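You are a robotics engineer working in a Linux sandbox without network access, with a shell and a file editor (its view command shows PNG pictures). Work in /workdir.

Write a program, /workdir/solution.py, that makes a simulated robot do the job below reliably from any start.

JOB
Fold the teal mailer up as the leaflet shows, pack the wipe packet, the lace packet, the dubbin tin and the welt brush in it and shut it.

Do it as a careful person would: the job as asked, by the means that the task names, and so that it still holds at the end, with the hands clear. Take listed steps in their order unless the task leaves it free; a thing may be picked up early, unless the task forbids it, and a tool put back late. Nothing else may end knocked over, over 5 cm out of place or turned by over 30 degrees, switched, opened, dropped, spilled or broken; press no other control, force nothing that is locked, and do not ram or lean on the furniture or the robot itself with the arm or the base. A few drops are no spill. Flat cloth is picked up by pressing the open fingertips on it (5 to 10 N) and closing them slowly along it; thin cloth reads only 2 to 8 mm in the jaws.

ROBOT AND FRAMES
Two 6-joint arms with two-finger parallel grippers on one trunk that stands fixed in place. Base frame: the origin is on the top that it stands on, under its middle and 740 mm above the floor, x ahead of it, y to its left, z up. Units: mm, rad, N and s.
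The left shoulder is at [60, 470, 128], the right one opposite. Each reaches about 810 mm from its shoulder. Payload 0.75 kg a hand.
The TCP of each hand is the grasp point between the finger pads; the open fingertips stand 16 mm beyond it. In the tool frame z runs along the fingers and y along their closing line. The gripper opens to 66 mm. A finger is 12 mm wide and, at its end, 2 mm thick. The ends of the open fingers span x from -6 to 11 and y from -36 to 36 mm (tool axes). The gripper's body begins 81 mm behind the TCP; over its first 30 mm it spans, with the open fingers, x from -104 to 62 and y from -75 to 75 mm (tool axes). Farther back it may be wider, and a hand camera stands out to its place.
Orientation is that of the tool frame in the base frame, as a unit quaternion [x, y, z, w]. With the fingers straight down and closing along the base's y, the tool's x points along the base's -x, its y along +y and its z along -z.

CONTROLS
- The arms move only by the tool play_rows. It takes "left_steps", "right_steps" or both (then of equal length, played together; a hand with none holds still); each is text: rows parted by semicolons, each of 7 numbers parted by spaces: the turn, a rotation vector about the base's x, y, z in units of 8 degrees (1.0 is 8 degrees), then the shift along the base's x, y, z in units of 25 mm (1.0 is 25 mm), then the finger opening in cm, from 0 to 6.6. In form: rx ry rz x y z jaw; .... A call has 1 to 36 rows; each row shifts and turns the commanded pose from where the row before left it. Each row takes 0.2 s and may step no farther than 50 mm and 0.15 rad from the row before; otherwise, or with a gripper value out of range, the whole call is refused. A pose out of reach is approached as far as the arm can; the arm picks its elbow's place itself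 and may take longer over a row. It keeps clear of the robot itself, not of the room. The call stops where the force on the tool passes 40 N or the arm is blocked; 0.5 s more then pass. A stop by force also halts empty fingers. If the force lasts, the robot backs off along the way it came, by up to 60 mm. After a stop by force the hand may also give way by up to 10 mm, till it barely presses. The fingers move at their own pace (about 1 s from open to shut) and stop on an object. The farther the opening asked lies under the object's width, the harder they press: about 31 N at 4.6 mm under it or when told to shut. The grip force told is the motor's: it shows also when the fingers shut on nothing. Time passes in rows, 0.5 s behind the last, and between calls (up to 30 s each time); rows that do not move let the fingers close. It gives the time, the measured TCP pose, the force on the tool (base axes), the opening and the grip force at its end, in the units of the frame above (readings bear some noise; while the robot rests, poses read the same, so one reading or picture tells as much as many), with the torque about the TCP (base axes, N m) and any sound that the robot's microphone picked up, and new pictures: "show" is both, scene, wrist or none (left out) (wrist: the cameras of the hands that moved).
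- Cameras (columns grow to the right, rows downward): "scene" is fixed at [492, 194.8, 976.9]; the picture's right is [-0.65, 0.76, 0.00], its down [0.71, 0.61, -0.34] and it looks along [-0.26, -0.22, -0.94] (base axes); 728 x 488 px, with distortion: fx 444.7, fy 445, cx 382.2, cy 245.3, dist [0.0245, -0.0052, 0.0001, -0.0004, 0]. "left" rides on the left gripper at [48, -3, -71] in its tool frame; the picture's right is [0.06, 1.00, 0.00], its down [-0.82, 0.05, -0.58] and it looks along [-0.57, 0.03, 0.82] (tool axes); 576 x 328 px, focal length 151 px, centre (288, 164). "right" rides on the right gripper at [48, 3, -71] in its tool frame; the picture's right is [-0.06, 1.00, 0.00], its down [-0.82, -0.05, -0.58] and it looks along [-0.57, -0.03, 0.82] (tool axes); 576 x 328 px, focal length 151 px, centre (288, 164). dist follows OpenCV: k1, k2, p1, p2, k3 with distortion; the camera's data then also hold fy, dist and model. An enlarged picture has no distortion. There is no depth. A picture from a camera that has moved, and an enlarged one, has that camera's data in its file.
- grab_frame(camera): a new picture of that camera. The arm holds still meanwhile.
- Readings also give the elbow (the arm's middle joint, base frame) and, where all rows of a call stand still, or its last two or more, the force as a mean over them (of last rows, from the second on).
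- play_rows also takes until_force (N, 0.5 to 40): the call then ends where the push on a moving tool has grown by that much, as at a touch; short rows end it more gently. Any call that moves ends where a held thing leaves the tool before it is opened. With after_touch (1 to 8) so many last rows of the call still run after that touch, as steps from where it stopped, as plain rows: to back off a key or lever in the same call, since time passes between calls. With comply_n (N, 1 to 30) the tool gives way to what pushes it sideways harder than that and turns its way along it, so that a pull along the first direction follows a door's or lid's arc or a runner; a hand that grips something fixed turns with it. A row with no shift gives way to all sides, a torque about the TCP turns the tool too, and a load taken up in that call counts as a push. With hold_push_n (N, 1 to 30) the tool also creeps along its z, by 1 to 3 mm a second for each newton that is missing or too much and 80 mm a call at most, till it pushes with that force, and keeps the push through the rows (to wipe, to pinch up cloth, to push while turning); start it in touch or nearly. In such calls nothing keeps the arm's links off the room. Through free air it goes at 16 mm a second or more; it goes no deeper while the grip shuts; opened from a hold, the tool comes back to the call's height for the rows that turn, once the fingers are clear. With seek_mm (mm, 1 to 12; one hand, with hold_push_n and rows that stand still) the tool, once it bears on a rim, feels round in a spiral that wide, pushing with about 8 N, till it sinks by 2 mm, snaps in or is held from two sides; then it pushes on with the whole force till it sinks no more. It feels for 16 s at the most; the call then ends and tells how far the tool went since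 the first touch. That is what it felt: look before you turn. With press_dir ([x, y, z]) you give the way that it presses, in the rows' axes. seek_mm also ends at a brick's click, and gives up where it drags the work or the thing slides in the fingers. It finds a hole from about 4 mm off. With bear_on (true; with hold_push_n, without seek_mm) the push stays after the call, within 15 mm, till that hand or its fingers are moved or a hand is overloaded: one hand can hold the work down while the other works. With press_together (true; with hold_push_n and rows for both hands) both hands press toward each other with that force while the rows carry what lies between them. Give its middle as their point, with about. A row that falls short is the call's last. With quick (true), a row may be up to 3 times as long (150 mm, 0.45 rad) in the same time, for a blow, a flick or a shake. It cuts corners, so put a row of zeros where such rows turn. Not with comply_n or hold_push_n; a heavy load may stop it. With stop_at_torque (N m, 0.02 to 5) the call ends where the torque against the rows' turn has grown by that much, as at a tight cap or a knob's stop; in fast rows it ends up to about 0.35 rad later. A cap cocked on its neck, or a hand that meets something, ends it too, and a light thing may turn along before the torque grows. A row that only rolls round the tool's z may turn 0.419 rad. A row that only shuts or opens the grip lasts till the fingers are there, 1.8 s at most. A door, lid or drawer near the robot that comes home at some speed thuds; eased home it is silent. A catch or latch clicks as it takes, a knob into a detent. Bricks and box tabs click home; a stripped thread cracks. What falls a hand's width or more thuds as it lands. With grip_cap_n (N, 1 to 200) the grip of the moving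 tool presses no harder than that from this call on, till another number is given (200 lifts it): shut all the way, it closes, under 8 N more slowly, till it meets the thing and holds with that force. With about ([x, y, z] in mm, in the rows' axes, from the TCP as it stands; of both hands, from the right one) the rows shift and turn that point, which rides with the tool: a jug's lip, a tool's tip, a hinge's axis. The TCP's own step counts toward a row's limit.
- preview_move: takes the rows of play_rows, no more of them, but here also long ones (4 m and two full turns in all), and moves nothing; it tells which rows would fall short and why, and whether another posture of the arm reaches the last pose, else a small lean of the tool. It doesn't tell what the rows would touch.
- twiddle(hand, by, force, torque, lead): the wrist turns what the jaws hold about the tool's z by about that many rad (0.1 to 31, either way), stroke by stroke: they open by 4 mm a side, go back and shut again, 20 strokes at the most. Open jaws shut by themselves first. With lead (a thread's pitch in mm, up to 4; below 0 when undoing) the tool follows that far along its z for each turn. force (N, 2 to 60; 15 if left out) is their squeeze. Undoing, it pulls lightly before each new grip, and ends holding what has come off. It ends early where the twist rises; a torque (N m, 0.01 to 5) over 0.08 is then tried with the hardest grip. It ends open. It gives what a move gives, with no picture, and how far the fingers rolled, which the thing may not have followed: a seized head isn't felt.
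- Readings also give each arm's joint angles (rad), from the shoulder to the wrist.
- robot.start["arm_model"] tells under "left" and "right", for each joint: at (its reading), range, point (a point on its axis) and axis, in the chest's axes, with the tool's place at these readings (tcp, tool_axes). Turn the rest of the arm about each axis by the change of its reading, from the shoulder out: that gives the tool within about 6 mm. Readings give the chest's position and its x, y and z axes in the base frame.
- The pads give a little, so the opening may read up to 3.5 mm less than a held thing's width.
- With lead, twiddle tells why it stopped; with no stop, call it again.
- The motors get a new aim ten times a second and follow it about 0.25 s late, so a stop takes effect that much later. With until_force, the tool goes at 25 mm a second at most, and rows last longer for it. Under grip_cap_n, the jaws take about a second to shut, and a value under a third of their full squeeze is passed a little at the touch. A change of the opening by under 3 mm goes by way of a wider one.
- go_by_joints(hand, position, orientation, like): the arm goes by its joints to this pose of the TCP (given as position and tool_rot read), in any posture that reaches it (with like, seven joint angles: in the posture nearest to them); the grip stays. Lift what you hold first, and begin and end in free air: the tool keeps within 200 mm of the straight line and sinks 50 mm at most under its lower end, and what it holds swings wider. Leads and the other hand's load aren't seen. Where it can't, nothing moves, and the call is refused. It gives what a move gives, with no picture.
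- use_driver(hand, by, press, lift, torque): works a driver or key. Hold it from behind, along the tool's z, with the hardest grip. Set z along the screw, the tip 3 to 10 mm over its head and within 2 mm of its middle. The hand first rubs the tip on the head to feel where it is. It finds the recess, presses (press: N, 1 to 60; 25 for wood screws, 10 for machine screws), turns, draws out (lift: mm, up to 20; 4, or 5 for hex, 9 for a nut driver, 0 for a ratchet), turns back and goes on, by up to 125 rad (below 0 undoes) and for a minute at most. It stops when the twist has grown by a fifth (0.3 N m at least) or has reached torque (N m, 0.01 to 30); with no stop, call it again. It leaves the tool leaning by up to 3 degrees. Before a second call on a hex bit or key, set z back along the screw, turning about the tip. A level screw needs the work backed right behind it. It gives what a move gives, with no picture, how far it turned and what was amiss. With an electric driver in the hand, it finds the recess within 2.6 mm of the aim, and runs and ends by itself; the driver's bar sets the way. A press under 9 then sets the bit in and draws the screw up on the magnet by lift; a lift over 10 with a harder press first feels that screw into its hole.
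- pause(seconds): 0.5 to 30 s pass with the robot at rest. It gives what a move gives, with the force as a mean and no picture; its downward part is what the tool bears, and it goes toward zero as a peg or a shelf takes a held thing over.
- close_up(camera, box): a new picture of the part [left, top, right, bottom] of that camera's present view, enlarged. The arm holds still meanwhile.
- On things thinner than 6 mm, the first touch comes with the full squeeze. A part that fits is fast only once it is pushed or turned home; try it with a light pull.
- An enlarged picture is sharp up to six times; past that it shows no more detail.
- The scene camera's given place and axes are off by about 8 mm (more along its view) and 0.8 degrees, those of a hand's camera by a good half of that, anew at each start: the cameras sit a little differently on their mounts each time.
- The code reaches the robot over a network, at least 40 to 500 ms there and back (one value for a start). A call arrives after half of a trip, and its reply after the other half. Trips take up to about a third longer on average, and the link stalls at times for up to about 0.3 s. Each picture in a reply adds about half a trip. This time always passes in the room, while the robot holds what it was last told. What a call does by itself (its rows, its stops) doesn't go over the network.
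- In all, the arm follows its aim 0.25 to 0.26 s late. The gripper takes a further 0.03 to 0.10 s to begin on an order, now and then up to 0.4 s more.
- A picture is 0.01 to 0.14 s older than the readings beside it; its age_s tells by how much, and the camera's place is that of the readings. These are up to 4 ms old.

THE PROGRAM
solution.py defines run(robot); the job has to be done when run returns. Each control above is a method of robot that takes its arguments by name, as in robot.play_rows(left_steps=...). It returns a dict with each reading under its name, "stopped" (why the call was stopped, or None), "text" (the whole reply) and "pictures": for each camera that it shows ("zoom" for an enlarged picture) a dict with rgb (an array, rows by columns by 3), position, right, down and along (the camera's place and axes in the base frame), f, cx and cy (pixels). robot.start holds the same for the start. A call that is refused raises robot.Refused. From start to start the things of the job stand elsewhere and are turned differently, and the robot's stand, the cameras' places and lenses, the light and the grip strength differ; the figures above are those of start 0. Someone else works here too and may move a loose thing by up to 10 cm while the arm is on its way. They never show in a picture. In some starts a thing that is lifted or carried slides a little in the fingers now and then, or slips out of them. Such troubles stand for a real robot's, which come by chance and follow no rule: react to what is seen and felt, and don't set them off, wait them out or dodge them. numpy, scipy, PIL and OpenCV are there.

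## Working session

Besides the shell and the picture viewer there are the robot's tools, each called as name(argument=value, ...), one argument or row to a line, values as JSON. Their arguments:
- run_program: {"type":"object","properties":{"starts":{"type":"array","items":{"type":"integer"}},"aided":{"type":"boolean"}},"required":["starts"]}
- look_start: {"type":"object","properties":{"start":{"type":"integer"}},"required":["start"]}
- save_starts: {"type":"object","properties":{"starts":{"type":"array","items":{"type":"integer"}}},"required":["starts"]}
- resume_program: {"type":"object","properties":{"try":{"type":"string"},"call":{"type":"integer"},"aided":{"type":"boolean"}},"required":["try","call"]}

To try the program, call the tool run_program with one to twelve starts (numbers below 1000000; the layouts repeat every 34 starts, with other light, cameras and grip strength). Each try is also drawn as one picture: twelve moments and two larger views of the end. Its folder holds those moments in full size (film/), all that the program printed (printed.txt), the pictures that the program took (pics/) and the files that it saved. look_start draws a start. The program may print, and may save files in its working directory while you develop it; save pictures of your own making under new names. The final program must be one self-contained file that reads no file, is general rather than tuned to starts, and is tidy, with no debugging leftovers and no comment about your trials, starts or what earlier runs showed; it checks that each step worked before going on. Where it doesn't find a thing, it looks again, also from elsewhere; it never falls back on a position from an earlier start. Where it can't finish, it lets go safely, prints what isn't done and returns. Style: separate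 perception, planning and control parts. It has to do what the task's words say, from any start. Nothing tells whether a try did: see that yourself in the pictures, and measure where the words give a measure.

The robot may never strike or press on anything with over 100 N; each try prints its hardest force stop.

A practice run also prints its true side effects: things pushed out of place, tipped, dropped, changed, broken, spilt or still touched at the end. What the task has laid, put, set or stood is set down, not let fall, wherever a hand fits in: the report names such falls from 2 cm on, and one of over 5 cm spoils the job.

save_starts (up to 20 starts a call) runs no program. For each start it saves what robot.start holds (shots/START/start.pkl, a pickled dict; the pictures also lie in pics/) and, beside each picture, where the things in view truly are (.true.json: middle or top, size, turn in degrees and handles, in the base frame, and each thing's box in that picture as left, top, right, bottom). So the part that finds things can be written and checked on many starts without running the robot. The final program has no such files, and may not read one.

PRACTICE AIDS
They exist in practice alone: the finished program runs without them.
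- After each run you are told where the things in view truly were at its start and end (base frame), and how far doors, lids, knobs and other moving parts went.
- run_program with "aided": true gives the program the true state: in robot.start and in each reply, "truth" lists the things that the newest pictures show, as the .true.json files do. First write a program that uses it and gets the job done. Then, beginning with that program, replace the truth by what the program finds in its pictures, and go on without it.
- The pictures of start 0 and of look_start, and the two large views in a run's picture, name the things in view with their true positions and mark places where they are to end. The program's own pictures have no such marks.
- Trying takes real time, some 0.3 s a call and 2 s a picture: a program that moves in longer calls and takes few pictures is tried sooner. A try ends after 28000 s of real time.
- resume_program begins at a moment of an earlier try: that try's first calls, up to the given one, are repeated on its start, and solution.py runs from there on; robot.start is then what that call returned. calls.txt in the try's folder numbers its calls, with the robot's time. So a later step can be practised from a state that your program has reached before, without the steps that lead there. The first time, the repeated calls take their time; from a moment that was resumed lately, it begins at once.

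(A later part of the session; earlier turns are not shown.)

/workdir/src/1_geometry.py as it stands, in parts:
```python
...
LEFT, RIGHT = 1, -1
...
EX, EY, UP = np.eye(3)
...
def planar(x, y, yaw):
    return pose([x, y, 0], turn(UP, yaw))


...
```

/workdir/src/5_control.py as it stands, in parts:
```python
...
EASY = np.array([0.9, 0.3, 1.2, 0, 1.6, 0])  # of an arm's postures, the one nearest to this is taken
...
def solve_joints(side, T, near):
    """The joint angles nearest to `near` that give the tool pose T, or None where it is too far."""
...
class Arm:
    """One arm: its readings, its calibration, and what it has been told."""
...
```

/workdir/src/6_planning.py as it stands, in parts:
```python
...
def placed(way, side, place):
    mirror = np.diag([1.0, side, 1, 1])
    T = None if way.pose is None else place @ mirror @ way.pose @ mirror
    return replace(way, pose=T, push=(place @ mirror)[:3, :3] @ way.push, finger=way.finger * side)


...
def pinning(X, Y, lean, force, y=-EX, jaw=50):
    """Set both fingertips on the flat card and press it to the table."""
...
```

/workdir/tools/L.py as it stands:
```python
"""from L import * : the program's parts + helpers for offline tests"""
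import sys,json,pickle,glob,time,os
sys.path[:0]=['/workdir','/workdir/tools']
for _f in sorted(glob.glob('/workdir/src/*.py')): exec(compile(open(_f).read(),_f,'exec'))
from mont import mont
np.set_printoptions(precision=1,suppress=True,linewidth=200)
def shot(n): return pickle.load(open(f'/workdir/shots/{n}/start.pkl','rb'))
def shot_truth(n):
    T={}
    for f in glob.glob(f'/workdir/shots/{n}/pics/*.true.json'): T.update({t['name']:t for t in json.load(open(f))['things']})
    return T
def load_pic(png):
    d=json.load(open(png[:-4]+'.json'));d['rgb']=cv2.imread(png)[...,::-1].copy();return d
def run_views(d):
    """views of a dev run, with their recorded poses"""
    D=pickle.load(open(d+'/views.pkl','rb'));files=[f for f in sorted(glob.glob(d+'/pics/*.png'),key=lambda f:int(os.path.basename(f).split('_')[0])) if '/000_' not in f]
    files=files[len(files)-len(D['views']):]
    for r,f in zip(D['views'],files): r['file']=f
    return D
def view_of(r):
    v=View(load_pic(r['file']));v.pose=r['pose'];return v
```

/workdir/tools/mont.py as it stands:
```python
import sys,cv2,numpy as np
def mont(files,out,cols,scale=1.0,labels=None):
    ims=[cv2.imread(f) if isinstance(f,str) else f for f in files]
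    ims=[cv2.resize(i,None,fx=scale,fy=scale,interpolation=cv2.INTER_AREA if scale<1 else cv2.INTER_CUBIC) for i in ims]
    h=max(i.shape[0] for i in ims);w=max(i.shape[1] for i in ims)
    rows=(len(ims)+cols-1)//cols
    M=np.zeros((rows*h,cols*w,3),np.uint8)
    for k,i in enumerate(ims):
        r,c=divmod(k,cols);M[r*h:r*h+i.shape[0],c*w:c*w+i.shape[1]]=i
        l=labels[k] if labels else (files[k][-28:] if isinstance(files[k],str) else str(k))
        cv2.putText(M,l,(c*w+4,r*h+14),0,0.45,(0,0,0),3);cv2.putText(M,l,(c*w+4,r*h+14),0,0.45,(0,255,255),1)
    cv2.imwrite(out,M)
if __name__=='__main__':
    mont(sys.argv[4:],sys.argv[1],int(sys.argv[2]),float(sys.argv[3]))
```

```bash
cd /workdir; ./lg | cut -c1-200
```

```text
== runs/059_start0
STEP 0 find the blank #0 t0
STEP 1 make room #29 t54
 SPOT v18 wipe packet 0.41 (177 362 0) true (172 371 9) dyaw -6 tilt 0
 SPOT v18 lace packet 0.62 (272 241 0) true (269 247 9) dyaw -1 tilt 0
 SPOT v18 dubbin tin 0.46 (242 -330 0) true (244 -330 9) dyaw -46 tilt 0
 SPOT v18 welt brush 0.89 (136 -299 0) true (137 -298 10) dyaw -1 tilt 0
 pick_up:1593 #32 t60 l(174 291 202) e(1 1 1) F(0 -1 -2) w66 | (184 -3 2) 27 
 SPOT v19 lace packet 0.66 (273 240 0) true (269 247 9) dyaw -1 tilt 0
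 SPOT v20 lace packet 0.74 (302 321 0) true (298 326 9) dyaw -1 tilt 0
STEP 2 slide the blank between the hands #49 t84
 LOOK0 #54 (184 -7 26) err(0.3 -3.7 -0.5) agree 0.87 cpu1
 centre_blank:1401 #56 t102 l(2 110 5) e(2 0 0) F(0 -1 13) w50 r(-0 -109 5) e(-0 1 0) F(4 3 15) w50
 centre_blank:1403 #56 t102 l(-83 93 5) e(1 1 0) F(0 -0 13) w50 r(13 -104 5) e(-1 1 0) F(2 5 15) w50
slide the blank between the hands: the left hand cannot reach [166. 104.  20.]
 LOOK1 #73 (184 -7 26) err(0.2 -3.0 -0.6) agree 0.90 cpu4
 centre_blank:1401 #75 t144 l(-0 110 5) e(-0 0 -0) F(-0 -2 12) w50 r(-1 -110 5) e(-1 0 0) F(3 1 16) w50 | (184 -4 2) 27 
 centre_blank:1403 #75 t144 l(-85 92 5) e(-0 0 -0) F(1 -2 12) w50 r(12 -106 5) e(-1 -0 0) F(2 2 16) w50
slide the blank between the hands: the left hand cannot reach [166. 103.  20.]
GAVE UP at 2 slide the blank between the hands
END t=166 real=246 cpu=23
== runs/059_start23
STEP 0 find the blank #0 t0
STEP 1 make room #29 t60
 SPOT v18 wipe packet 0.73 (172 323 0) true (173 325 9) dyaw 0 tilt 0
 SPOT v18 lace packet 0.52 (70 247 0) true (69 249 9) dyaw 0 tilt 0
 SPOT v18 dubbin tin 0.07 (155 318 0) true (171 -372 9) dyaw 29 tilt 0
 SPOT v18 welt brush 0.80 (247 -302 0) true (247 -301 10) dyaw 1 tilt 0
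 SPOT v19 dubbin tin 0.08 (158 320 0) true (171 -372 9) dyaw 29 tilt 0
 SPOT v20 dubbin tin 0.53 (169 -372 0) true (171 -372 9) dyaw 29 tilt 0
 pick_up:1593 #34 t70 l(-27 325 203) e(-0 1 2) F(1 -1 -1) w66 | (228 7 2) -2 
 SPOT v21 lace packet 0.76 (69 248 0) true (69 249 9) dyaw 0 tilt 0
 SPOT v22 lace packet 0.62 (62 280 0) true (62 281 9) dyaw 0 tilt 0
 pick_up:1593 #51 t97 r(-5 -333 205) e(1 2 4) F(1 1 0) w66
 SPOT v23 welt brush 0.83 (247 -302 0) true (247 -301 10) dyaw 1 tilt 0
 SPOT v24 welt brush 0.77 (281 -321 0) true (283 -321 10) dyaw 0 tilt 0
STEP 2 slide the blank between the hands #71 t131
 LOOK0 #76 (227 4 -2) err(-1.1 -2.5 0.2) agree 0.92 cpu1
STEP 3 fold the left back ear #76 t136
 LOOK1 #79 (227 4 -2) err(-1.1 -2.5 0.2) agree 0.90 bear+=1/0 cpu1
 fold_back_ea:1414 #84 t150 l(-87 120 8) e(-1 -2 1) F(-0 -0 1) w61
 fold_back_ea:1415 #85 t152 l(-86 122 3) e(0 0 1) F(-1 -1 27) w61
 fold_back_ea:1416 #86 t159 l(-86 121 3) e(0 -1 1) F(-0 -2 27) w58
 fold_back_ea:1417 #87 t163 l(-86 113 24) e(-0 1 -0) F(0 12 28) w52 bear+=51
 fold_back_ea:1418 #88 t165 l(-85 112 30) e(1 -1 1) F(1 -2 0) w66 | (228 4 2) -1  bear+=23
 fold_back_ea:1419 #89 t167 l(-85 120 81) e(1 0 -3) F(1 -5 -0) w66
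 LOOK2 #94 (227 2 -2) err(-0.8 -1.6 -0.6) agree 0.93 bear+=23/23 cpu1
 fold_back_ea:1424 #95 t180 r(-26 -26 5) e(-1 -1 -0) F(-0 2 20) w50
 LOOK3 #98 (227 2 -2) err(-0.9 -1.7 -0.6) agree 0.74 cpu1
 fold_back_ea:1426 #103 t192 l(-90 152 18) e(-0 -1 1) F(-5 12 8) w21 bear+=25
 fold_back_ea:1427 #104 t194 l(-90 152 13) e(0 0 0) F(1 -1 -3) w22 | (229 2 2) -1  bear+=17
fold the left back ear: stopped in row 3 (right hand): the force on the tool passed its limit at 40 N (the readings are from after the stop); the commanded pose is now the measured one
 LOOK4 #117 (228 1 -1) err(-0.9 -2.2 0.0) agree 0.92 bear+=19/18 cpu1
 fold_back_ea:1424 #118 t223 r(-27 -26 5) e(-2 -1 -0) F(-1 3 19) w50 | (229 3 2) -1 
 LOOK5 #121 (228 1 -1) err(-1.2 -2.4 0.0) agree 0.74 cpu1
 fold_back_ea:1426 #126 t234 l(-90 153 18) e(-0 0 1) F(2 -2 -3) w22
 fold_back_ea:1427 #127 t242 l(-90 70 108) e(0 -2 0) F(1 -1 -2) w22 bear+=90
 LOOK6 #132 (227 -5 -1) err(-1.4 -2.1 -0.2) agree 0.92 bear+=89/90 cpu1
STEP 4 fold the right back ear #132 t248
 LOOK7 #135 (227 -5 -1) err(-1.4 -2.1 -0.1) agree 0.92 bear-=1/0 cpu1
 fold_back_ea:1414 #140 t263 r(-86 -119 9) e(0 3 3) F(1 1 -3) w61 | (228 -3 2) -1 
 fold_back_ea:1415 #141 t264 r(-87 -123 3) e(-1 -1 1) F(1 3 23) w62
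 fold_back_ea:1416 #142 t271 r(-87 -122 3) e(-1 -0 1) F(1 5 20) w56 | (227 -5 2) -1 
 fold_back_ea:1417 #143 t274 r(-87 -113 25) e(-1 -0 0) F(0 -11 26) w52 bear-=51
 fold_back_ea:1418 #144 t277 r(-87 -112 30) e(-1 1 2) F(-0 0 -2) w66 | (228 -1 2) -1  bear-=22
 fold_back_ea:1419 #145 t279 r(-86 -122 85) e(-0 -2 1) F(0 5 -1) w66
 LOOK8 #150 (227 -3 -1) err(-1.3 -2.0 -0.3) agree 0.92 bear-=23/22 cpu1
 fold_back_ea:1424 #151 t292 l(-27 25 5) e(-2 -0 -0) F(2 -6 19) w50
 LOOK9 #154 (227 -3 -1) err(-1.4 -1.8 -0.3) agree 0.71 cpu1
 fold_back_ea:1426 #159 t303 r(-86 -153 15) e(3 -0 -1) F(-3 -5 2) w22 | (228 0 2) -1 
 fold_back_ea:1427 #160 t305 r(-86 -149 11) e(0 0 0) F(1 3 -3) w22 | (228 1 2) -2  bear-=16
fold the right back ear: stopped in row 3 (left hand): the force on the tool passed its limit at 40 N (the readings are from after the stop); the commanded pose is now the measured one
 LOOK10 #173 (227 -1 -2) err(-1.4 -2.1 0.3) agree 0.93 bear-=17/17 cpu1
 fold_back_ea:1424 #174 t334 l(-26 26 5) e(-1 1 -0) F(2 -5 18) w50
 LOOK11 #177 (226 -1 -2) err(-1.5 -1.8 0.3) agree 0.71 cpu1
 fold_back_ea:1426 #182 t346 r(-90 -153 16) e(0 0 -1) F(-1 -2 2) w22 | (227 1 2) -2 
 fold_back_ea:1427 #183 t354 r(-86 -72 108) e(4 0 1) F(1 -1 -3) w22 bear-=90
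 LOOK12 #188 (224 5 -2) err(-1.5 -2.1 -0.5) agree 0.90 bear-=91/90 cpu1
STEP 5 fold the front wall #188 t360
 LOOK13 #191 (224 5 -2) err(-1.6 -2.1 -0.5) agree 0.90 front=1/0 fear+=1/0 fear-=0/0 cpu1
 grasp:1344 #196 t375 r(-91 -95 23) e(-0 -1 -2) F(2 4 -2) w40 | (226 7 2) -1 
 grasp:1345 #197 t377 r(-91 -95 23) e(-0 -1 -2) F(-1 4 -0) w2 | (225 6 2) -1 
 fold_front_w:1440 #202 t384 r(-96 -96 48) e(-1 -2 -2) F(-1 0 1) w2 | (225 4 30) -3 7 bear-=86 lid=2
 fold_front_w:1441 #207 t393 l(120 32 33) e(-0 0 -1) F(1 -0 -3) w66 | (225 3 29) -3 6
 fold_front_w:1442 #208 t395 l(88 31 31) e(-1 -1 -2) F(5 -3 -2) w66
 fold_front_w:1443 #209 t397 r(-92 -95 25) e(-1 -1 -0) F(0 0 3) w2 | (225 6 14) -1 5 back=4 bear-=94 outer-=3
 fold_front_w:1445 #212 t406 r(-20 -21 12) e(0 1 7) F(2 4 25) w48 | (224 7 2) -1  back=0 bear-=90 front=19 outer-=1
 fold_front_w:1446 #213 t412 l(132 32 92) e(0 0 4) F(-6 4 -1) w66 | (223 7 2) -1  front=23 lid=0
 LOOK14 #218 (220 -2 -1) err(-1.4 -1.9 -0.4) agree 0.92 front=23/23 fear+=1/0 fear-=0/0 cpu1
 fold_front_w:1451 #219 t425 r(-19 -22 11) e(1 0 6) F(2 2 25) w48 | (221 1 2) -1 
 LOOK15 #222 (220 -1 -1) err(-0.7 -1.6 -0.3) agree 0.64 cpu1
 fold_front_w:1453 #227 t437 l(124 39 17) e(1 -1 -0) F(0 -0 -2) w22 front=17
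 fold_front_w:1454 #229 t448 l(63 41 108) e(-0 0 3) F(0 1 -2) w22 | (220 2 2) 0  front=76 fear+=-23 fear-=-23
 LOOK16 #234 (217 -6 -1) err(-1.2 -1.8 -0.0) agree 0.91 front=76/76 fear+=-23/-22 fear-=-23/-22 cpu1
fold the front wall: the front wall sprang back
 LOOK17 #245 (217 -6 -1) err(-1.1 -1.8 -0.0) agree 0.91 front=76/76 fear+=-23/-22 fear-=-23/-22 cpu1
 fold_front_w:1451 #246 t479 r(-20 -22 11) e(-0 0 6) F(-0 -1 31) w49 | (218 -3 2) -1 
 LOOK18 #249 (217 -5 -1) err(-0.9 -2.3 0.0) agree 0.63 cpu1
 fold_front_w:1453 #254 t491 l(121 41 18) e(-1 0 -0) F(4 -3 -2) w22
 fold_front_w:1454 #256 t503 l(63 41 104) e(0 1 -1) F(-2 0 -2) w22 front=84 fear+=-36 fear-=-37
 LOOK19 #261 (215 -10 -1) err(-0.9 -1.9 -0.3) agree 0.90 front=84/84 fear+=-36/-36 fear-=-38/-37 cpu1
STEP 6 fold the left front ear #261 t507
 LOOK20 #264 (215 -10 -1) err(-0.9 -1.9 -0.3) agree 0.89 fear+=-36/-36 cpu1
 grasp:1344 #265 t518 r(63 -40 43) e(-1 0 0) F(0 -0 2) w40 | (216 -8 2) -1 
 grasp:1345 #266 t520 r(62 -39 43) e(-1 1 -1) F(1 1 5) w2 | (215 -9 2) 0 
 fold_front_e:1464 #267 t522 r(61 -40 43) e(-2 0 -1) F(1 5 15) w2 | (214 -10 2) 0 
 fold_front_e:1465 #269 t535 l(22 111 102) e(1 1 -2) F(0 -1 -2) w0 | (218 -11 2) -2  fear+=91
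 LOOK21 #276 (216 -13 -1) err(-1.5 -1.7 -0.6) agree 0.92 fear+=91/91 cpu1
STEP 7 fold the right front ear #276 t545
 LOOK22 #279 (216 -13 -1) err(-1.5 -1.7 -0.6) agree 0.92 fear-=-38/-37 cpu1
 grasp:1344 #283 t558 l(63 40 43) e(-0 0 -0) F(1 -2 -2) w40 | (217 -11 2) 0 
 grasp:1345 #284 t561 l(64 40 45) e(0 -0 1) F(1 0 0) w2 | (216 -9 2) -2 
 fold_front_e:1464 #285 t562 l(64 40 44) e(0 0 1) F(2 -2 18) w2
 fold_front_e:1465 #287 t576 r(22 -109 104) e(0 1 -0) F(1 0 -1) w0 | (218 -9 2) -1  front=82 fear-=90
 LOOK23 #294 (216 -12 -2) err(-1.4 -2.2 -0.5) agree 0.92 fear-=92/90 cpu1
STEP 8 crease the left side #294 t585
 LOOK24 #297 (216 -12 -2) err(-1.5 -2.4 -0.5) agree 0.92 outer+=-0/0 top+=1/-0 inner+=2/-0 cpu4
 grasp:1344 #300 t601 r(65 -22 43) e(1 0 -0) F(1 1 -2) w40 | (217 -10 2) -1 
 grasp:1345 #301 t603 r(65 -21 43) e(0 1 0) F(0 3 -0) w2 | (217 -12 2) 0 
 crease_side:1483 #302 t605 r(64 -22 70) e(-0 -0 -3) F(0 1 -2) w2 | (216 -13 23) 1 5 front=78
 crease_side:1484 #305 t612 l(8 237 13) e(-0 -0 0) F(4 -1 -2) w0 | (217 -13 26) 1 5
 crease_side:1485 #306 t614 l(10 217 10) e(2 3 -2) F(-2 7 0) w0 | (222 -18 25) 2 5
 crease_side:1490 #307 t615 r(68 -26 43) e(4 -4 0) F(1 -4 4) w2 | (220 -17 2) 2  front=83 inner+=4 outer+=8 top+=5
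 crease_side:1492 #310 t624 r(-31 -48 5) e(-1 -2 -0) F(1 5 22) w40 | (219 -24 2) 1  inner+=1 outer+=0 top+=1
 crease_side:1493 #312 t635 l(9 158 139) e(1 2 0) F(3 -3 -0) w0 | (219 -25 2) 1 
 LOOK25 #319 (218 -26 1) err(-1.0 -2.3 -0.5) agree 0.96 outer+=0/0 top+=2/1 inner+=2/1 cpu3
crease the left side: the side wall's top is not creased
 LOOK26 #330 (218 -26 1) err(-1.1 -2.3 -0.5) agree 0.96 outer+=-0/0 top+=2/1 inner+=3/1 cpu3
 grasp:1344 #335 t678 r(66 -20 46) e(2 2 2) F(-0 1 -0) w40 | (219 -24 2) 1 
 grasp:1345 #336 t681 r(67 -19 46) e(3 3 3) F(1 2 -1) w3 | (221 -26 2) 2 
 crease_side:1483 #337 t682 r(65 -22 69) e(1 -0 -4) F(1 0 -3) w3 | (219 -30 20) 3 4 front=79
 crease_side:1484 #342 t693 l(9 237 14) e(1 0 1) F(-2 1 -1) w0 | (221 -29 24) 3 4
 crease_side:1485 #343 t694 l(9 217 9) e(1 3 -3) F(-2 6 2) w0 | (223 -32 23) 3 5
 crease_side:1490 #344 t696 r(69 -25 46) e(5 -3 3) F(-0 -5 10) w3 | (222 -32 2) 3  front=82 inner+=4 outer+=6 top+=4
 crease_side:1492 #347 t704 r(-32 -48 5) e(-2 -2 -0) F(0 4 20) w39 | (224 -37 2) 2  inner+=1 outer+=0 top+=1
 crease_side:1493 #349 t715 l(8 158 136) e(0 2 -3) F(3 -3 -0) w0 | (224 -38 2) 2 
 LOOK27 #356 (222 -40 2) err(-0.7 -1.6 0.2) agree 0.95 outer+=0/0 top+=2/1 inner+=3/1 cpu4
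crease the left side: the side wall's top is not creased
GAVE UP at 8 crease the left side
END t=745 real=1114 cpu=63
== runs/059_start6
STEP 0 find the blank #0 t0
STEP 1 make room #29 t45
 SPOT v18 wipe packet 0.80 (101 294 0) true (99 292 9) dyaw 0 tilt 0
 SPOT v18 lace packet 0.01 (242 349 0) true (228 354 9) dyaw -3 tilt 0
 SPOT v18 dubbin tin 0.43 (80 -234 0) true (73 -241 9) dyaw 45 tilt 0
 SPOT v18 welt brush 0.86 (232 -348 0) true (225 -353 10) dyaw 1 tilt 0
 SPOT v19 lace packet 0.17 (228 356 0) true (228 354 9) dyaw 1 tilt 0
 SPOT v20 lace packet 0.00 (124 -616 0) true (228 354 9) dyaw 19 tilt 0
 SPOT v21 lace packet 0.57 (228 356 0) true (228 354 9) dyaw 1 tilt 0
 pick_up:1593 #36 t56 r(37 -102 201) e(-1 0 -0) F(-1 -4 -1) w66 | (288 -25 2) -27 
 SPOT v22 dubbin tin 0.66 (78 -240 0) true (73 -241 9) dyaw 45 tilt 0
 SPOT v23 dubbin tin 0.69 (83 -280 0) true (77 -282 9) dyaw 45 tilt 0
STEP 2 slide the blank between the hands #59 t80
 LOOK0 #64 (292 -22 -27) err(4.2 2.9 0.3) agree 0.88 cpu1
 centre_blank:1401 #64 t83 l(21 252 191) e(1 2 1) F(-4 -0 -1) w66 r(19 -251 191) e(-0 -1 1) F(0 -1 -1) w64
slide the blank between the hands: the right hand cannot reach [ 240. -125.  125.]
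 LOOK1 #77 (292 -22 -27) err(4.4 2.6 0.3) agree 0.87 cpu1
 centre_blank:1401 #77 t96 l(21 250 190) e(1 0 -0) F(5 1 1) w66 r(19 -250 187) e(-1 -0 -3) F(-1 -1 2) w64
slide the blank between the hands: the right hand cannot reach [ 241. -125.  125.]
GAVE UP at 2 slide the blank between the hands
END t=108 real=180 cpu=23
```

```bash
cd /workdir; nproc; ls old; wc -l old/*.py; grep -n "def " old/steps.py
```

```text
2
ctl.py
dev.py
dry.py
e.py
kin.py
model.py
steps.py
  163 old/ctl.py
   54 old/dev.py
   71 old/dry.py
    8 old/e.py
   37 old/kin.py
  133 old/model.py
  196 old/steps.py
  662 total
3:def sind(a): return np.sin(np.radians(a))
4:def cosd(a): return np.cos(np.radians(a))
5:def face(name,angles,X,Y):
8:def slant(heading,dip):
12:    def __init__(s,rig,M): s.rig=rig;s.M=M
13:    def at(s,side,tip,z,y,jaw=0,finger=0,push=(0,0,0),close=None,**kw):
17:    def go(s,sides,ways,settle=False,**kw):
21:    def up(s,side,dz=60,dX=0,dY=0,**kw):
23:    def away(s,k,X=20,Y=190,h=110):
25:    def pin(s,k,X,Y,lean=(0,-.35),y=(-1,0,0),force=20,jaw=50):
28:    def nip_way(s,k,hinge,out,R,a,dz=0,f=0,shut=False,lean=0,low=0.7,**kw):
32:    def nip_down(s,ks,W,press):
35:    def nip_off(s,ks,W,a):
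38:    def nip(s,k,hinge,out,R,angle,press=18):
44:    def nip_front(s,angle=50,press=19):
55:    def front(s):
56:        def S(X,h,Y=60,dip=28,f=(0,0,0),jaw=66,**k): return s.at(1,(X,Y,h),*slant(55,dip),jaw,1,push=f,**k)
57:        def A(a,r=54,f=0,**k): return S(59+r*cosd(a)+2.5*sind(a),1.5+r*sind(a)-2.5*cosd(a),f=(-f*sind(a),0,f*cosd(a)),**k)
58:        def B(a,r=46,f=0,**k): return A(a,r,f,Y=45,dip=np.interp(a,[60,160],[42,48]),jaw=22,**k)
64:    def back_wall(s,k):
65:        def W(a,lean,jaw=0,f=0,s_=40,**kw):
72:    def back_more(s,k,by):
76:    def hold_front(s,k):
77:        def H(r,jaw,a=86,**kw): return s.at(k,(59+r*cosd(a),45,1.5+r*sind(a)),(-cosd(a),-.3,-sind(a)),(-1,0,0),jaw,**kw)
79:    def front_way(s,k,r,jaw,a=86,dz=0,**kw): return s.at(k,(59+r*cosd(a),22+(r-42)*.35,1.5+r*sind(a)+dz),(-cosd(a),-.35,-sind(a)),(-1,0,0),jaw,**kw)
80:    def take_front(s,k):
82:    def leave_front(s,k): s.go(k,s.front_way(k,42,30),hold=3);s.go(k,s.up(k,50))
83:    def carry(s,k,M):
85:    def let_go(s,k,jaw=40):
87:    def front_ear(s,k):
88:        def W(e,f=0,dz=0,**kw):
93:    def back_ear(s,k):
94:        def W(e,f=0,R=44,**kw):
100:    def side_way(s,k,o,t,i,f=0,R=45,dip=45,head=20,jaw=0,finger=1,X=5,**kw):
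103:    def wall_way(s,k,jaw,Z=30,X=10,**kw): return s.at(k,(X,95.2,Z),(0,0,-1),(0,1,0),jaw,**kw)
104:    def take_wall(s,k):
106:    def side(s,k,lift,lower):
107:        def W(o,t,i,R,f=0,dip=44,head=12,**kw):
116:    def second_side(s,k):
117:        def lift():
120:    def straddle(s,k,X=10,R=44):
121:        def P(o,t,i): p,n=face('inner+',{'outer+':o,'top+':t,'inner+':i},X,166.1+R);return p+n*1.2,n
122:        def A(o,t,i,dip,f=0,**kw): p,n=P(o,t,i);return s.at(k,p,*slant(0,dip),66,-1,push=-n*f,**kw)
123:        def I(t,i,f=0,**kw):
142:    def seat(s,k,X=10):
146:    def pinch(s,k,name,angles,X,Y,heading,jaw,back=0,**kw):
149:    def tuck(s,k,A):
150:        def W(t,jaw=0,back=0,**kw): return s.pinch(k,'tuck',dict(A,tuck=t),-259,63,50,jaw,back,**kw)
155:    def poke(s,k,name,angles,X,Y,heading,dip,f=0,off=0,push=(0,0,0),**kw):
157:    def wings(s,A):
158:        def W(k,w,lid=0,jaw=0,back=0,**kw): return s.pinch(k,'wing+',dict(A,**{'wing+':w,'lid':lid}),-120.4-76,87.6+33,39,jaw,back,**kw)
167:    def follow(s,k,ways,within=3,tries=3,most=12):
175:    def backstop(s,k):
178:    def tuck_in(s,A,k=-1,r=30):
179:        def P(lid,t,off=0,wide=0,**kw):
189:        def L(lid,f=0,off=0,dip=90,**kw):
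```

```bash
cd /workdir; sed -n 13,145p old/steps.py | cut -c1-260
```

```text
    def at(s,side,tip,z,y,jaw=0,finger=0,push=(0,0,0),close=None,**kw):
        """a Way in the mailer's frame, written for the left hand and mirrored for the right; finger +-1 puts that fingertip at tip"""
        m=np.diag([1.,side,1,1]);off=finger*(jaw/2+1);T=s.M@m@tool(tip,z,y,off)@m
        return Way(T,jaw if close is None else close,push=np.r_[s.M[:3,:3]@m[:3,:3]@np.asarray(push,float),off*side],**kw)
    def go(s,sides,ways,settle=False,**kw):
        sides=np.atleast_1d(sides).tolist();ok=s.rig.move(**{HAND_AT[k]:ways(k) if callable(ways) else ways for k in sides},**kw)
        if settle: s.rig.settle(*[HAND_AT[k] for k in sides])
        return ok
    def up(s,side,dz=60,dX=0,dY=0,**kw):
        T=s.rig.arm[HAND_AT[side]].goal.copy();T[:3,3]+=s.M[:3,:3]@[dX,dY*side,dz];return Way(T,**kw)
    def away(s,k,X=20,Y=190,h=110):
        s.go(k,lambda k:[s.up(k,max(5,h-put(s.rig.arm[HAND_AT[k]].goal,UP*TIP)[2])),s.at(k,(X,Y,h),-UP,(0,1,0),66,swing=True)])
    def pin(s,k,X,Y,lean=(0,-.35),y=(-1,0,0),force=20,jaw=50):
        W=lambda h,**kw:s.at(k,(X,Y,h),[*lean,-1],y,jaw,**kw)
        s.go(k,[W(100,swing=True),W(15),W(5,speed=25),W(5,push=(0,0,-force),rows=3)],hold=1)
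    def nip_way(s,k,hinge,out,R,a,dz=0,f=0,shut=False,lean=0,low=0.7,**kw):
        out=np.array([*out,0.]);jaw=min(66,R+7);tilt=np.degrees((3-low)/jaw);w=jaw-(3+a/20 if a else 0)
        e=out*cosd(a-tilt)+UP*sind(a-tilt);n=out*sind(a-tilt)-UP*cosd(a-tilt)
        return s.at(k,np.r_[hinge,3+dz+lean*6]+out*(R+2.5-jaw+(jaw-w)/2),n-[0,lean,0],e,w,-1,push=-UP*f,close=R-8 if shut else 66 if a else jaw,**kw)
    def nip_down(s,ks,W,press):
        s.go(ks,lambda k:[W(k,0,90,swing=True),W(k,0,12),W(k,0,5,speed=25)],settle=True)
        s.go(ks,lambda k:[W(k,0,0,speed=15),W(k,0,f=press,rows=2)])
    def nip_off(s,ks,W,a):
        s.go(ks,lambda k:[W(k,a(k),1,shut=True,rows=2),W(k,a(k),3),W(k,a(k),4)],hold=2,grip_cap_n=200)
        s.go(ks,lambda k:[W(k,a(k),12),W(k,a(k)/2,70)])
    def nip(s,k,hinge,out,R,angle,press=18):
        W=lambda k,*a,**kw:s.nip_way(k,hinge,out,R,*a,**kw)
        s.nip_down(k,W,press)
        s.go(k,[W(k,0,f=press,shut=True)],hold=2,grip_cap_n=9)
        s.go(k,[W(k,a,f=press+2,shut=True) for a in np.linspace(0,angle,5)[1:]],turn=0.4);tell(s.rig,s.M,'rolled',[HAND_AT[k]])
        s.nip_off(k,W,lambda k:angle)
    def nip_front(s,angle=50,press=19):
        W=lambda k,*a,**kw:s.nip_way(k,(59,82),(1,0),60.7,*a,lean=.33,low=0,**kw);lag={1:6,-1:9}
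        s.nip_down([1,-1],W,press)
        s.go(-1,W(-1,0,f=press,shut=True),hold=2,grip_cap_n=10)
        s.go(-1,W(-1,6,f=press+5,shut=True),turn=0.3);tell(s.rig,s.M,'6')
        s.go(1,W(1,0,f=press,shut=True),hold=2,grip_cap_n=10)
        s.go([1,-1],lambda k:W(k,9-(k>0)*6,f=press+5,shut=True),turn=0.3);tell(s.rig,s.M,'9')
        s.go(-1,[W(-1,9,f=press,rows=0)],hold=2);s.go(-1,[W(-1,0,f=press-4)],turn=0.4);tell(s.rig,s.M,'back')
        s.go(-1,W(-1,0,f=press,shut=True),hold=2);tell(s.rig,s.M,'again')
        s.go([1,-1],lambda k:[W(k,a-lag[k],f=press+5,shut=True) for a in np.linspace(9,angle,6)[1:]],turn=0.3);tell(s.rig,s.M,'rolled')
        s.nip_off([1,-1],W,lambda k:angle-lag[k])
    def front(s):
        def S(X,h,Y=60,dip=28,f=(0,0,0),jaw=66,**k): return s.at(1,(X,Y,h),*slant(55,dip),jaw,1,push=f,**k)
        def A(a,r=54,f=0,**k): return S(59+r*cosd(a)+2.5*sind(a),1.5+r*sind(a)-2.5*cosd(a),f=(-f*sind(a),0,f*cosd(a)),**k)
        def B(a,r=46,f=0,**k): return A(a,r,f,Y=45,dip=np.interp(a,[60,160],[42,48]),jaw=22,**k)
        s.pin(-1,-20,22,(.35,-.2),(0,1,0),14)
        s.go(1,[B(40,110,swing=True),B(8,70)],settle=True);s.go(1,B(9,50,speed=30));tell(s.rig,s.M,'under')
        s.go(1,[B(a,np.interp(a,[20,50],[50,46]),np.interp(a,[20,60,135,150],[3.5,3.5,3.5,6])) for a in np.linspace(20,168,16)],speed=40);tell(s.rig,s.M,'168')
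        s.go(1,[B(172,46,14,rows=2)],speed=40,hold=2);tell(s.rig,s.M,'press')
        s.go(1,[B(a,r,f) for a,r,f in ((165,46,3),(140,46,2),(115,50,1),(98,58,0),(90,75,0),(85,95,0))],speed=60)
    def back_wall(s,k):
        def W(a,lean,jaw=0,f=0,s_=40,**kw):
            F=fold({'back':a,'back ear+':93})['back ear+'];p=put(F,np.array([-59-32,95+s_,1.5]));n=fold({'back':a})['back'][:3,2]
            t=np.cross([0,1,0],p-[-59,p[1],1.5]);return s.at(k,p,(sind(lean),0,-cosd(lean)),(0,1,0),jaw,push=unit(t)*f,**kw)
        s.go(k,[W(0,50,30,s_=100,swing=True),W(0,55,30)],settle=True);s.go(k,W(0,55),hold=2,grip_cap_n=20);tell(s.rig,s.M,'ear held')
        for a0,a1 in ((0,30),(30,62),(62,75)):
            s.go(k,[W(a,55-a*.93,f=np.interp(a,[0,12,60],[0,6,4.5])) for a in np.linspace(a0,a1,5)[1:]],speed=40);tell(s.rig,s.M,f'back {a1}')
            if a1==62: s.go(-k,[s.up(-k,6,rows=2),s.up(-k,40,15,15),s.up(-k,125,25,45)]);s.away(-k,X=20,Y=260,h=160);tell(s.rig,s.M,f'pin off')
    def back_more(s,k,by):
        a=s.rig.arm[HAND_AT[k]];H=s.M@pose([-59,0,1.5],np.eye(3));T=a.true()
        G=H@pose([0,0,0],ry(np.radians(by)))@inv(H)@T;G[2,3]=a.goal[2,3]+G[2,3]-T[2,3]
        s.go(k,Way(G,push=np.r_[s.M[:3,:3]@[1,0,-6],0]),speed=30)
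    def hold_front(s,k):
        def H(r,jaw,a=86,**kw): return s.at(k,(59+r*cosd(a),45,1.5+r*sind(a)),(-cosd(a),-.3,-sind(a)),(-1,0,0),jaw,**kw)
        s.go(k,[H(95,40,swing=True),H(40,40)]);s.go(k,[H(40,0)],hold=1);s.go(k,[H(40,0,push=(0,0,-12),rows=2)])
    def front_way(s,k,r,jaw,a=86,dz=0,**kw): return s.at(k,(59+r*cosd(a),22+(r-42)*.35,1.5+r*sind(a)+dz),(-cosd(a),-.35,-sind(a)),(-1,0,0),jaw,**kw)
    def take_front(s,k):
        s.go(k,[s.front_way(k,95,40,swing=True),s.front_way(k,42,40)],settle=True);s.go(k,[s.front_way(k,42,0)],hold=2)
    def leave_front(s,k): s.go(k,s.front_way(k,42,30),hold=3);s.go(k,s.up(k,50))
    def carry(s,k,M):
        s.take_front(k);s.M=M;s.go(k,s.front_way(k,42,0),speed=70,settle=True);s.leave_front(k)
    def let_go(s,k,jaw=40):
        s.go(k,[Way(rows=2),Way(jaw=jaw)],hold=3);s.go(k,s.up(k,60))
    def front_ear(s,k):
        def W(e,f=0,dz=0,**kw):
            p,n=face('front ear+',{'front':86,'front ear+':e},59+38,95+44)
            return s.at(k,p+n*6+UP*dz,-UP-n*.2,(-1,0,0),push=-n*f,**kw)
        s.go(k,[W(-65,dz=60,swing=True),W(-65)]+[W(a,f=1.2,speed=60) for a in np.linspace(-45,178,12)]+[W(178,f=3.5,rows=2)],hold=2);tell(s.rig,s.M,'ear')
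        s.go(k,[W(a,f=1.2*max(0,a-90)/90) for a in np.linspace(170,80,7)]+[W(80,dz=60)],speed=80)
    def back_ear(s,k):
        def W(e,f=0,R=44,**kw):
            p,n=face('back ear+',{'back ear+':e},-86,95+R)
            return s.at(k,p+n*2,*slant(25,np.interp(e,[60,160],[45,75])),22,1,push=-n*f,**kw)
        s.go(k,[W(45,R=110,swing=True),W(9,R=66)],settle=True);s.go(k,W(11,R=46,speed=30));tell(s.rig,s.M,'under')
        s.go(k,[W(e,1.5,R=np.interp(e,[20,60],[46,42])) for e in np.linspace(18,172,12)]+[W(172,10,42,rows=2)],speed=60,hold=1);tell(s.rig,s.M,'over')
        s.go(k,[W(e,f,R) for e,f,R in ((168,1,42),(145,.5,44),(120,0,52),(105,0,66),(100,0,100))],speed=80)
    def side_way(s,k,o,t,i,f=0,R=45,dip=45,head=20,jaw=0,finger=1,X=5,**kw):
        p,n=face('inner+',{'outer+':o,'top+':t,'inner+':i},X,166.1+R)
        return s.at(k,p+n*2,*slant(head,dip),jaw,finger,push=-n*f,**kw)
    def wall_way(s,k,jaw,Z=30,X=10,**kw): return s.at(k,(X,95.2,Z),(0,0,-1),(0,1,0),jaw,**kw)
    def take_wall(s,k):
        s.go(k,[s.wall_way(k,36,100,swing=True),s.wall_way(k,36)],settle=True);s.go(k,s.wall_way(k,0),hold=2,grip_cap_n=200)
    def side(s,k,lift,lower):
        def W(o,t,i,R,f=0,dip=44,head=12,**kw):
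            p,n=face('inner+',{'outer+':o,'top+':t,'inner+':i},12,166.1+R);z,y=slant(head,dip)
            return s.at(k,p+n*4,z,np.cross(z,y)*ROLL,0,push=-n*f,**kw)
        lift();tell(s.rig,s.M,'lifted',[HAND_AT[-k]])
        s.go(k,[W(35,0,0,110,swing=True),W(7,0,0,71)],settle=True);s.go(k,W(8,0,0,48,speed=40));tell(s.rig,s.M,'under',[HAND_AT[k]])
        lower();tell(s.rig,s.M,'pinned')
        for P in ([(15,2,2,48,1.5,41),(28,3,3,47,1.5,35),(42,3,3,44,1.5,29),(56,4,4,38,1.5,25),(70,4,4,28,1.5,22),(82,4,4,26,1.5,22),(88,6,4,26,3,24)],[(89,15,9,26,4.5,30),(89,30,10,26,4.5,38),(89,45,10,26,4.5,46)],[(89,60,10,26,4.5,54),(89,75,10,26,4.5,62),(8
            s.go(k,[W(*p) for p in P],speed=50);tell(s.rig,s.M,'roll',[HAND_AT[k]])
        s.go(k,[W(o,t,i,R,0,d) for o,t,i,R,d in ((86,84,10,28,68),(78,75,10,32,65),(62,60,6,40,55),(52,52,4,55,50),(42,42,2,90,50))],speed=60);tell(s.rig,s.M,'rest',[HAND_AT[k]])
    def second_side(s,k):
        def lift():
            w=s.wall_way(-k,0);H=s.M@pose([0,-k*100,0],np.eye(3));w.pose=H@pose([0,0,2],rx(k*.08))@inv(H)@w.pose;s.go(-k,w,speed=40,settle=True)
        s.side(k,lift,lambda:s.go(-k,[s.wall_way(-k,0),s.wall_way(-k,0,push=(0,0,-12),rows=2)],speed=40))
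    def straddle(s,k,X=10,R=44):
        def P(o,t,i): p,n=face('inner+',{'outer+':o,'top+':t,'inner+':i},X,166.1+R);return p+n*1.2,n
        def A(o,t,i,dip,f=0,**kw): p,n=P(o,t,i);return s.at(k,p,*slant(0,dip),66,-1,push=-n*f,**kw)
        def I(t,i,f=0,**kw):
            p,n=P(89,t,i);w=101.7-p[1];drop=min(np.sqrt(max(68**2-w*w,0)),max(1,p[2]-38))
            return s.at(k,p,*slant(0,np.degrees(np.arctan2(w,drop))),np.hypot(w,drop)-2,-1,push=(0,0,-f),**kw)
        a=s.rig.arm[HAND_AT[k]];T=lambda m:tell(s.rig,s.M,m+f' g{a.grip}',[HAND_AT[k]])
        s.go(k,[A(15,45,5,38,swing=True),A(30,45,5,31)],settle=True);T('ready')
        s.go(k,[A(o,47,4,d,f) for o,d,f in ((45,27,.5),(60,27,1),(75,29,1.5),(88,35,2))],speed=50);T('up')
        s.go(k,[I(t,i,f) for t,i,f in ((62,4,2),(76,5,3),(88,8,3.5))],speed=50);T('flat')
        s.go(k,[I(90,i,3.5,rows=2) for i in (20,32,45)],speed=50);T('45')
        s.go(k,[I(88,60,2,rows=2),I(84,76,0,rows=2)],speed=50);T('72')
        s.go(k,[I(80,88,-2,rows=2)],speed=50,grip_cap_n=200);T('88')
        for _ in range(4):
            s.go(k,s.wall_way(k,22,Z=20,X=X),hold=2,speed=40);T('eased')
            s.go(k,s.wall_way(k,0,Z=20,X=X),hold=4);T('shut')
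            if a.width<10.5: break
        s.go(k,s.wall_way(k,24,Z=20,X=X),hold=2);T('open')
        s.go(k,s.wall_way(k,24,Z=80,X=X))
        P=lambda Z,**kw:s.at(k,(X,92,Z),(0,0,-1),(1,0,0),20,**kw)
        s.go(k,[P(80),P(68)],settle=True);s.go(k,[P(64,push=(0,0,-16),rows=3)],hold=3);T('press')
        s.go(k,[P(80)]);T('off')
    def seat(s,k,X=10):
        s.go(k,s.wall_way(k,0,Z=22,X=X),hold=6,grip_cap_n=7);tell(s.rig,s.M,'light',[HAND_AT[k]])
        s.go(k,s.wall_way(k,0,Z=19,X=X,push=(0,0,-14),rows=5),hold=3);tell(s.rig,s.M,'slid',[HAND_AT[k]])
        s.go(k,[s.wall_way(k,0,Z=19,X=X,rows=2),s.wall_way(k,26,Z=19,X=X)],hold=2,grip_cap_n=200);s.go(k,s.wall_way(k,26,Z=90,X=X));tell(s.rig,s.M,'seated',[HAND_AT[k]])
```

```bash
cd /workdir; ls runs | tr '\n' ' '; grep -h -B1 -A8 -E "^ ?lifted" runs/04[0-7]*/log.txt | cut -c1-190 | head -60; grep -n "ROLL" old/*.py | head -3
```

```text
003_start1 004_start30 005_start23 006_start4 007_start4 008_start23 009_start23 010_start23 011_start23 012_start23 013_start23 014_start23 015_start23 016_start2 016_start5 017_start23 018_start23 019_start23 020_start23 021_start23 022_start23 023_start23 024_start23 025_start23 026_start23 027_start23 028_start23 029_start23 030_start23 031_start23 032_start23 033_start23 034_start23 035_start23 036_start23 037_start23 038_start23 039_start23 040_start23 041_start23 042_start23 043_start23 044_start23 045_start23 046_start23 047_start23 048_start23 049_start23 050_start23 051_start23 052_start23 053_start23 054_start23 055_start23 056_start23 057_start23 058_start0 058_start2 058_start3 058_start30 058_start31 058_start8 059_start0 059_start23 059_start6 SAVED b at call 95 t 287.9
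lifted #102 r(62 -23 70) e(0 -1 -3) F(1 1 -3) w2 | (221 4 25) 91 5 front=81
under #105 l(3 214 9) e(3 2 -1) F(-2 3 2) w0 | (224 3 28) 92 6 
pinned #109 l(4 212 9) e(4 0 -1) F(-1 1 0) w0 r(-31 -47 3) e(-1 -1 -2) F(2 6 18) w40 | (224 0 2) 92 0 front=85 inner+=4 outer+=7 top+=4
roll #110 l(1 96 96) e(1 -3 -0) F(-1 1 -1) w0 | (224 0 2) 92 0 inner+=5 outer+=86 top+=6
roll #111 l(1 72 86) e(1 -2 -0) F(-2 4 4) w0 | (224 0 2) 92 0 fear+=107 inner+=13 outer+=92 top+=30
roll #112 l(1 65 57) e(1 0 0) F(-2 -1 5) w0 | (224 -1 2) 92 0 fear+=89 inner+=35 outer+=87 top+=90
roll #113 l(2 68 48) e(2 2 -1) F(-1 -2 6) w0 | (224 -1 2) 92 0 inner+=64 outer+=89
rest #114 l(1 155 139) e(1 -1 -0) F(2 -3 0) w0 | (224 -1 2) 92 0 inner+=31 outer+=49 top+=49
  at (221.8 -6.0) 1.3 279
lifted #123 l(61 24 70) e(-1 1 -3) F(1 -1 -2) w2 | (220 -2 23) 90 5 front=82
  !! stopped in row 1 (right hand): the force on the tool passed its limit at 41 N (the readings are from after the stop); the commanded pose is now the measured one []
under #128 r(19 -219 13) e(18 -7 3) F(-7 -13 34) w0 | (221 -3 27) 90 5 
pinned #132 l(-32 51 3) e(-2 5 -2) F(0 -4 11) w40 r(20 -215 13) e(19 -3 3) F(-1 -3 27) w0 | (225 2 2) 89 0 front=84 inner-=3 outer+=42 outer-=7 top+=47 top-=4
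roll #133 r(14 -100 89) e(13 -1 -7) F(-0 -2 -0) w0 | (225 2 2) 89 0 inner-=5 outer-=84 top-=6
roll #134 r(15 -74 80) e(14 0 -6) F(-3 -4 4) w0 | (225 2 2) 89 0 fear-=127 inner-=11 outer-=93 top-=29
roll #135 r(15 -63 66) e(15 1 9) F(-8 -14 24) w0 | (225 2 2) 89 0 fear-=143 inner-=1 outer-=95 top-=86
roll #136 r(16 -64 65) e(15 3 16) F(-11 -14 31) w0 | (225 2 2) 89 0 inner-=-1 top-=88
rest #137 r(18 -158 135) e(18 -1 -4) F(2 1 -1) w0 | (225 2 2) 89 0 inner-=2 outer-=52 top-=47
--
  at (234.1 -4.3) -0.9 79
lifted #16 l(10 98 32) e(-0 0 -0) F(2 -3 0) w9 | (238 -4 18) 89 10 
under #22 r(20 -219 12) e(7 -5 -0) F(-5 -8 23) w0 | (238 -3 19) 89 10 
pinned #23 l(12 98 32) e(2 3 2) F(1 0 18) w9 r(21 -217 12) e(8 -3 -0) F(-3 -7 21) w0 | (241 -3 13) 90 7 
roll #24 r(15 -101 84) e(3 -2 -12) F(-1 -2 0) w0 | (241 -2 10) 90 5 bear-=88 inner+=97 inner-=1 outer-=82 top+=83 top-=8
roll #25 r(26 -86 72) e(14 -12 -14) F(-3 -16 6) w0 | (247 3 4) 94 2 bear-=126 fear-=148 outer-=93 top-=19
  !! stopped in row 6 (right hand): the force on the tool passed its limit at 42 N (the readings are from after the stop); the commanded pose is now the measured one []
roll #26 r(35 -81 65) e(0 0 0) F(0 -2 6) w0 | (251 7 2) 96 0 bear-=119 fear-=141 top-=63
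rest #27 r(22 -159 137) e(10 -3 -2) F(2 3 -1) w0 | (246 5 9) 92 4 back=84 top-=32
  at (245.4 12.3) 1.6 82
--
  at (233.3 55.0) -0.0 204
lifted #19 l(11 98 32) e(1 1 -0) F(-0 -0 1) w9 | (238 58 10) 91 4 
under #22 r(15 -217 10) e(3 -3 -2) F(-1 -7 1) w0 | (238 61 7) 91 3 back=84 inner+=100
pinned #23 l(11 99 30) e(1 4 0) F(1 3 20) w9 r(15 -215 10) e(3 -1 -2) F(-1 -7 2) w0 | (238 61 2) 91 0 inner-=3 outer-=6 top-=4
roll #24 r(10 -96 96) e(-2 3 0) F(-2 -3 1) w0 | (238 61 2) 91 0 bear-=89 inner-=6 outer-=85 top-=6
roll #25 r(8 -72 85) e(-4 2 -1) F(-2 -6 4) w0 | (238 61 2) 91 0 bear-=93 fear-=96 inner-=12 outer-=91 top-=33
roll #26 r(13 -68 48) e(1 0 0) F(-2 2 4) w0 | (238 61 2) 91 0 bear-=89 fear-=90 inner-=65 outer-=89 top-=89
rest #27 r(13 -156 136) e(1 0 -2) F(2 3 -2) w0 | (238 61 2) 91 0 inner-=32 top-=46
  at (239.1 60.2) 0.6 102
ready g0.2 #32 r(11 -177 56) e(1 0 0) F(-3 -1 2) w57 | (238 61 2) 91 0 outer-=49
--
  at (234.9 54.8) 0.0 138
lifted #14 l(11 98 32) e(1 0 -0) F(3 -4 -1) w8 | (240 57 13) 91 4 
under #20 r(12 -215 11) e(0 -2 -1) F(-1 -2 2) w0 | (239 59 14) 91 4 back=84
pinned #21 l(8 99 28) e(-2 3 -2) F(1 0 15) w8 r(12 -215 11) e(0 -1 -1) F(-1 -4 1) w0 | (237 60 2) 91 0 inner-=4 outer-=7 top-=4
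roll #22 r(10 -99 96) e(-2 3 -0) F(-2 -4 1) w0 | (237 60 2) 91 0 bear-=89 inner-=5 outer-=84 top-=6
roll #23 r(9 -75 86) e(-3 2 -1) F(-2 -4 5) w0 | (237 60 2) 91 0 bear-=92 inner-=12 outer-=91 top-=30
roll #24 r(9 -66 65) e(-3 -0 1) F(-4 -2 9) w0 | (237 60 2) 91 0 bear-=95 inner-=14 outer-=89 top-=87
rest #25 r(12 -159 135) e(-0 -2 -3) F(2 3 -1) w0 | (237 60 2) 91 0 inner-=2 top-=44
  at (238.8 59.0) 1.0 99
ready g0.0 #31 r(10 -181 51) e(-0 -1 -1) F(-0 0 1) w66 | (237 60 2) 91 0 outer-=48
--
  at (232.8 56.6) 0.1 205
lifted #17 l(10 98 32) e(0 0 -0) F(2 -4 -1) w8 | (236 59 13) 90 4 back=87
under #21 r(14 -215 11) e(2 -1 -2) F(-1 -5 2) w0 | (237 61 13) 91 4 
pinned #22 l(7 99 28) e(-3 4 -2) F(-0 1 15) w8 r(12 -213 11) e(-0 1 -1) F(-2 -3 2) w0 | (234 62 2) 91 0 back=86 inner-=4 outer-=8 top-=4
roll #23 r(11 -99 96) e(-1 3 -0) F(-1 -3 1) w0 | (234 62 2) 91 0 bear-=88 inner-=5 outer-=84 top-=6
roll #24 r(10 -74 86) e(-2 2 -1) F(-2 -4 4) w0 | (234 62 2) 91 0 bear-=92 inner-=13 outer-=91 top-=29
roll #25 r(10 -66 65) e(-2 1 0) F(-3 -4 7) w0 | (234 62 2) 91 0 outer-=89 top-=89
old/steps.py:2:UP=np.array([0,0,1.]);ROLL=1
old/steps.py:109:            return s.at(k,p+n*4,z,np.cross(z,y)*ROLL,0,push=-n*f,**kw)
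old/steps.py:156:        p,n=face(name,angles,X,Y);z,y=slant(heading,dip);return s.at(k,p+n*(2+off),z,np.cross(z,y)*ROLL,0,push=-n*f+push,**kw)
```

```bash
cd /workdir/tools; cat > t9.py <<'E'
from L import *
S=shot(0);arm=Arm(LEFT,S)
np.set_printoptions(precision=2)
for y in (-EX,EX,EY):
  for lean in ((0,-.35),(0,-.1)):
    for yaw in (-28,0,28):
        w=placed(pinning(0,110,lean,8,y)[-1],LEFT,planar(220,0,np.radians(yaw)))
        print(y,lean,yaw,solve_joints(LEFT,w.pose,EASY))
E
python3 t9.py
```

```text
[-1. -0. -0.] (0, -0.35) -28 [0.9  0.34 1.88 0.42 0.83 1.71]
[-1. -0. -0.] (0, -0.35) 0 [1.06 0.17 2.15 0.31 0.55 2.39]
[-1. -0. -0.] (0, -0.35) 28 [ 1.33  0.15  2.19 -0.18  0.49 -2.75]
[-1. -0. -0.] (0, -0.1) -28 [1.01 0.38 1.77 0.11 0.94 2.03]
[-1. -0. -0.] (0, -0.1) 0 [1.13 0.27 1.96 0.06 0.83 2.66]
[-1. -0. -0.] (0, -0.1) 28 [ 1.3   0.25  1.99 -0.03  0.81 -2.9 ]
[1. 0. 0.] (0, -0.35) -28 [ 0.9   0.34  1.88  0.42  0.83 -1.43]
[1. 0. 0.] (0, -0.35) 0 [ 1.06  0.17  2.15  0.31  0.55 -0.75]
[1. 0. 0.] (0, -0.35) 28 [ 1.33  0.15  2.19 -0.18  0.49  0.39]
[1. 0. 0.] (0, -0.1) -28 [ 1.01  0.38  1.77  0.11  0.94 -1.11]
[1. 0. 0.] (0, -0.1) 0 [ 1.13  0.27  1.96  0.06  0.83 -0.48]
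[1. 0. 0.] (0, -0.1) 28 [ 1.3   0.25  1.99 -0.03  0.81  0.24]
[0. 1. 0.] (0, -0.35) -28 [0.9  0.34 1.88 0.42 0.83 0.14]
[0. 1. 0.] (0, -0.35) 0 [1.06 0.17 2.15 0.31 0.55 0.82]
[0. 1. 0.] (0, -0.35) 28 [ 1.33  0.15  2.19 -0.18  0.49  1.97]
[0. 1. 0.] (0, -0.1) -28 [1.01 0.38 1.77 0.11 0.94 0.46]
[0. 1. 0.] (0, -0.1) 0 [1.13 0.27 1.96 0.06 0.83 1.09]
[0. 1. 0.] (0, -0.1) 28 [ 1.3   0.25  1.99 -0.03  0.81  1.81]
```

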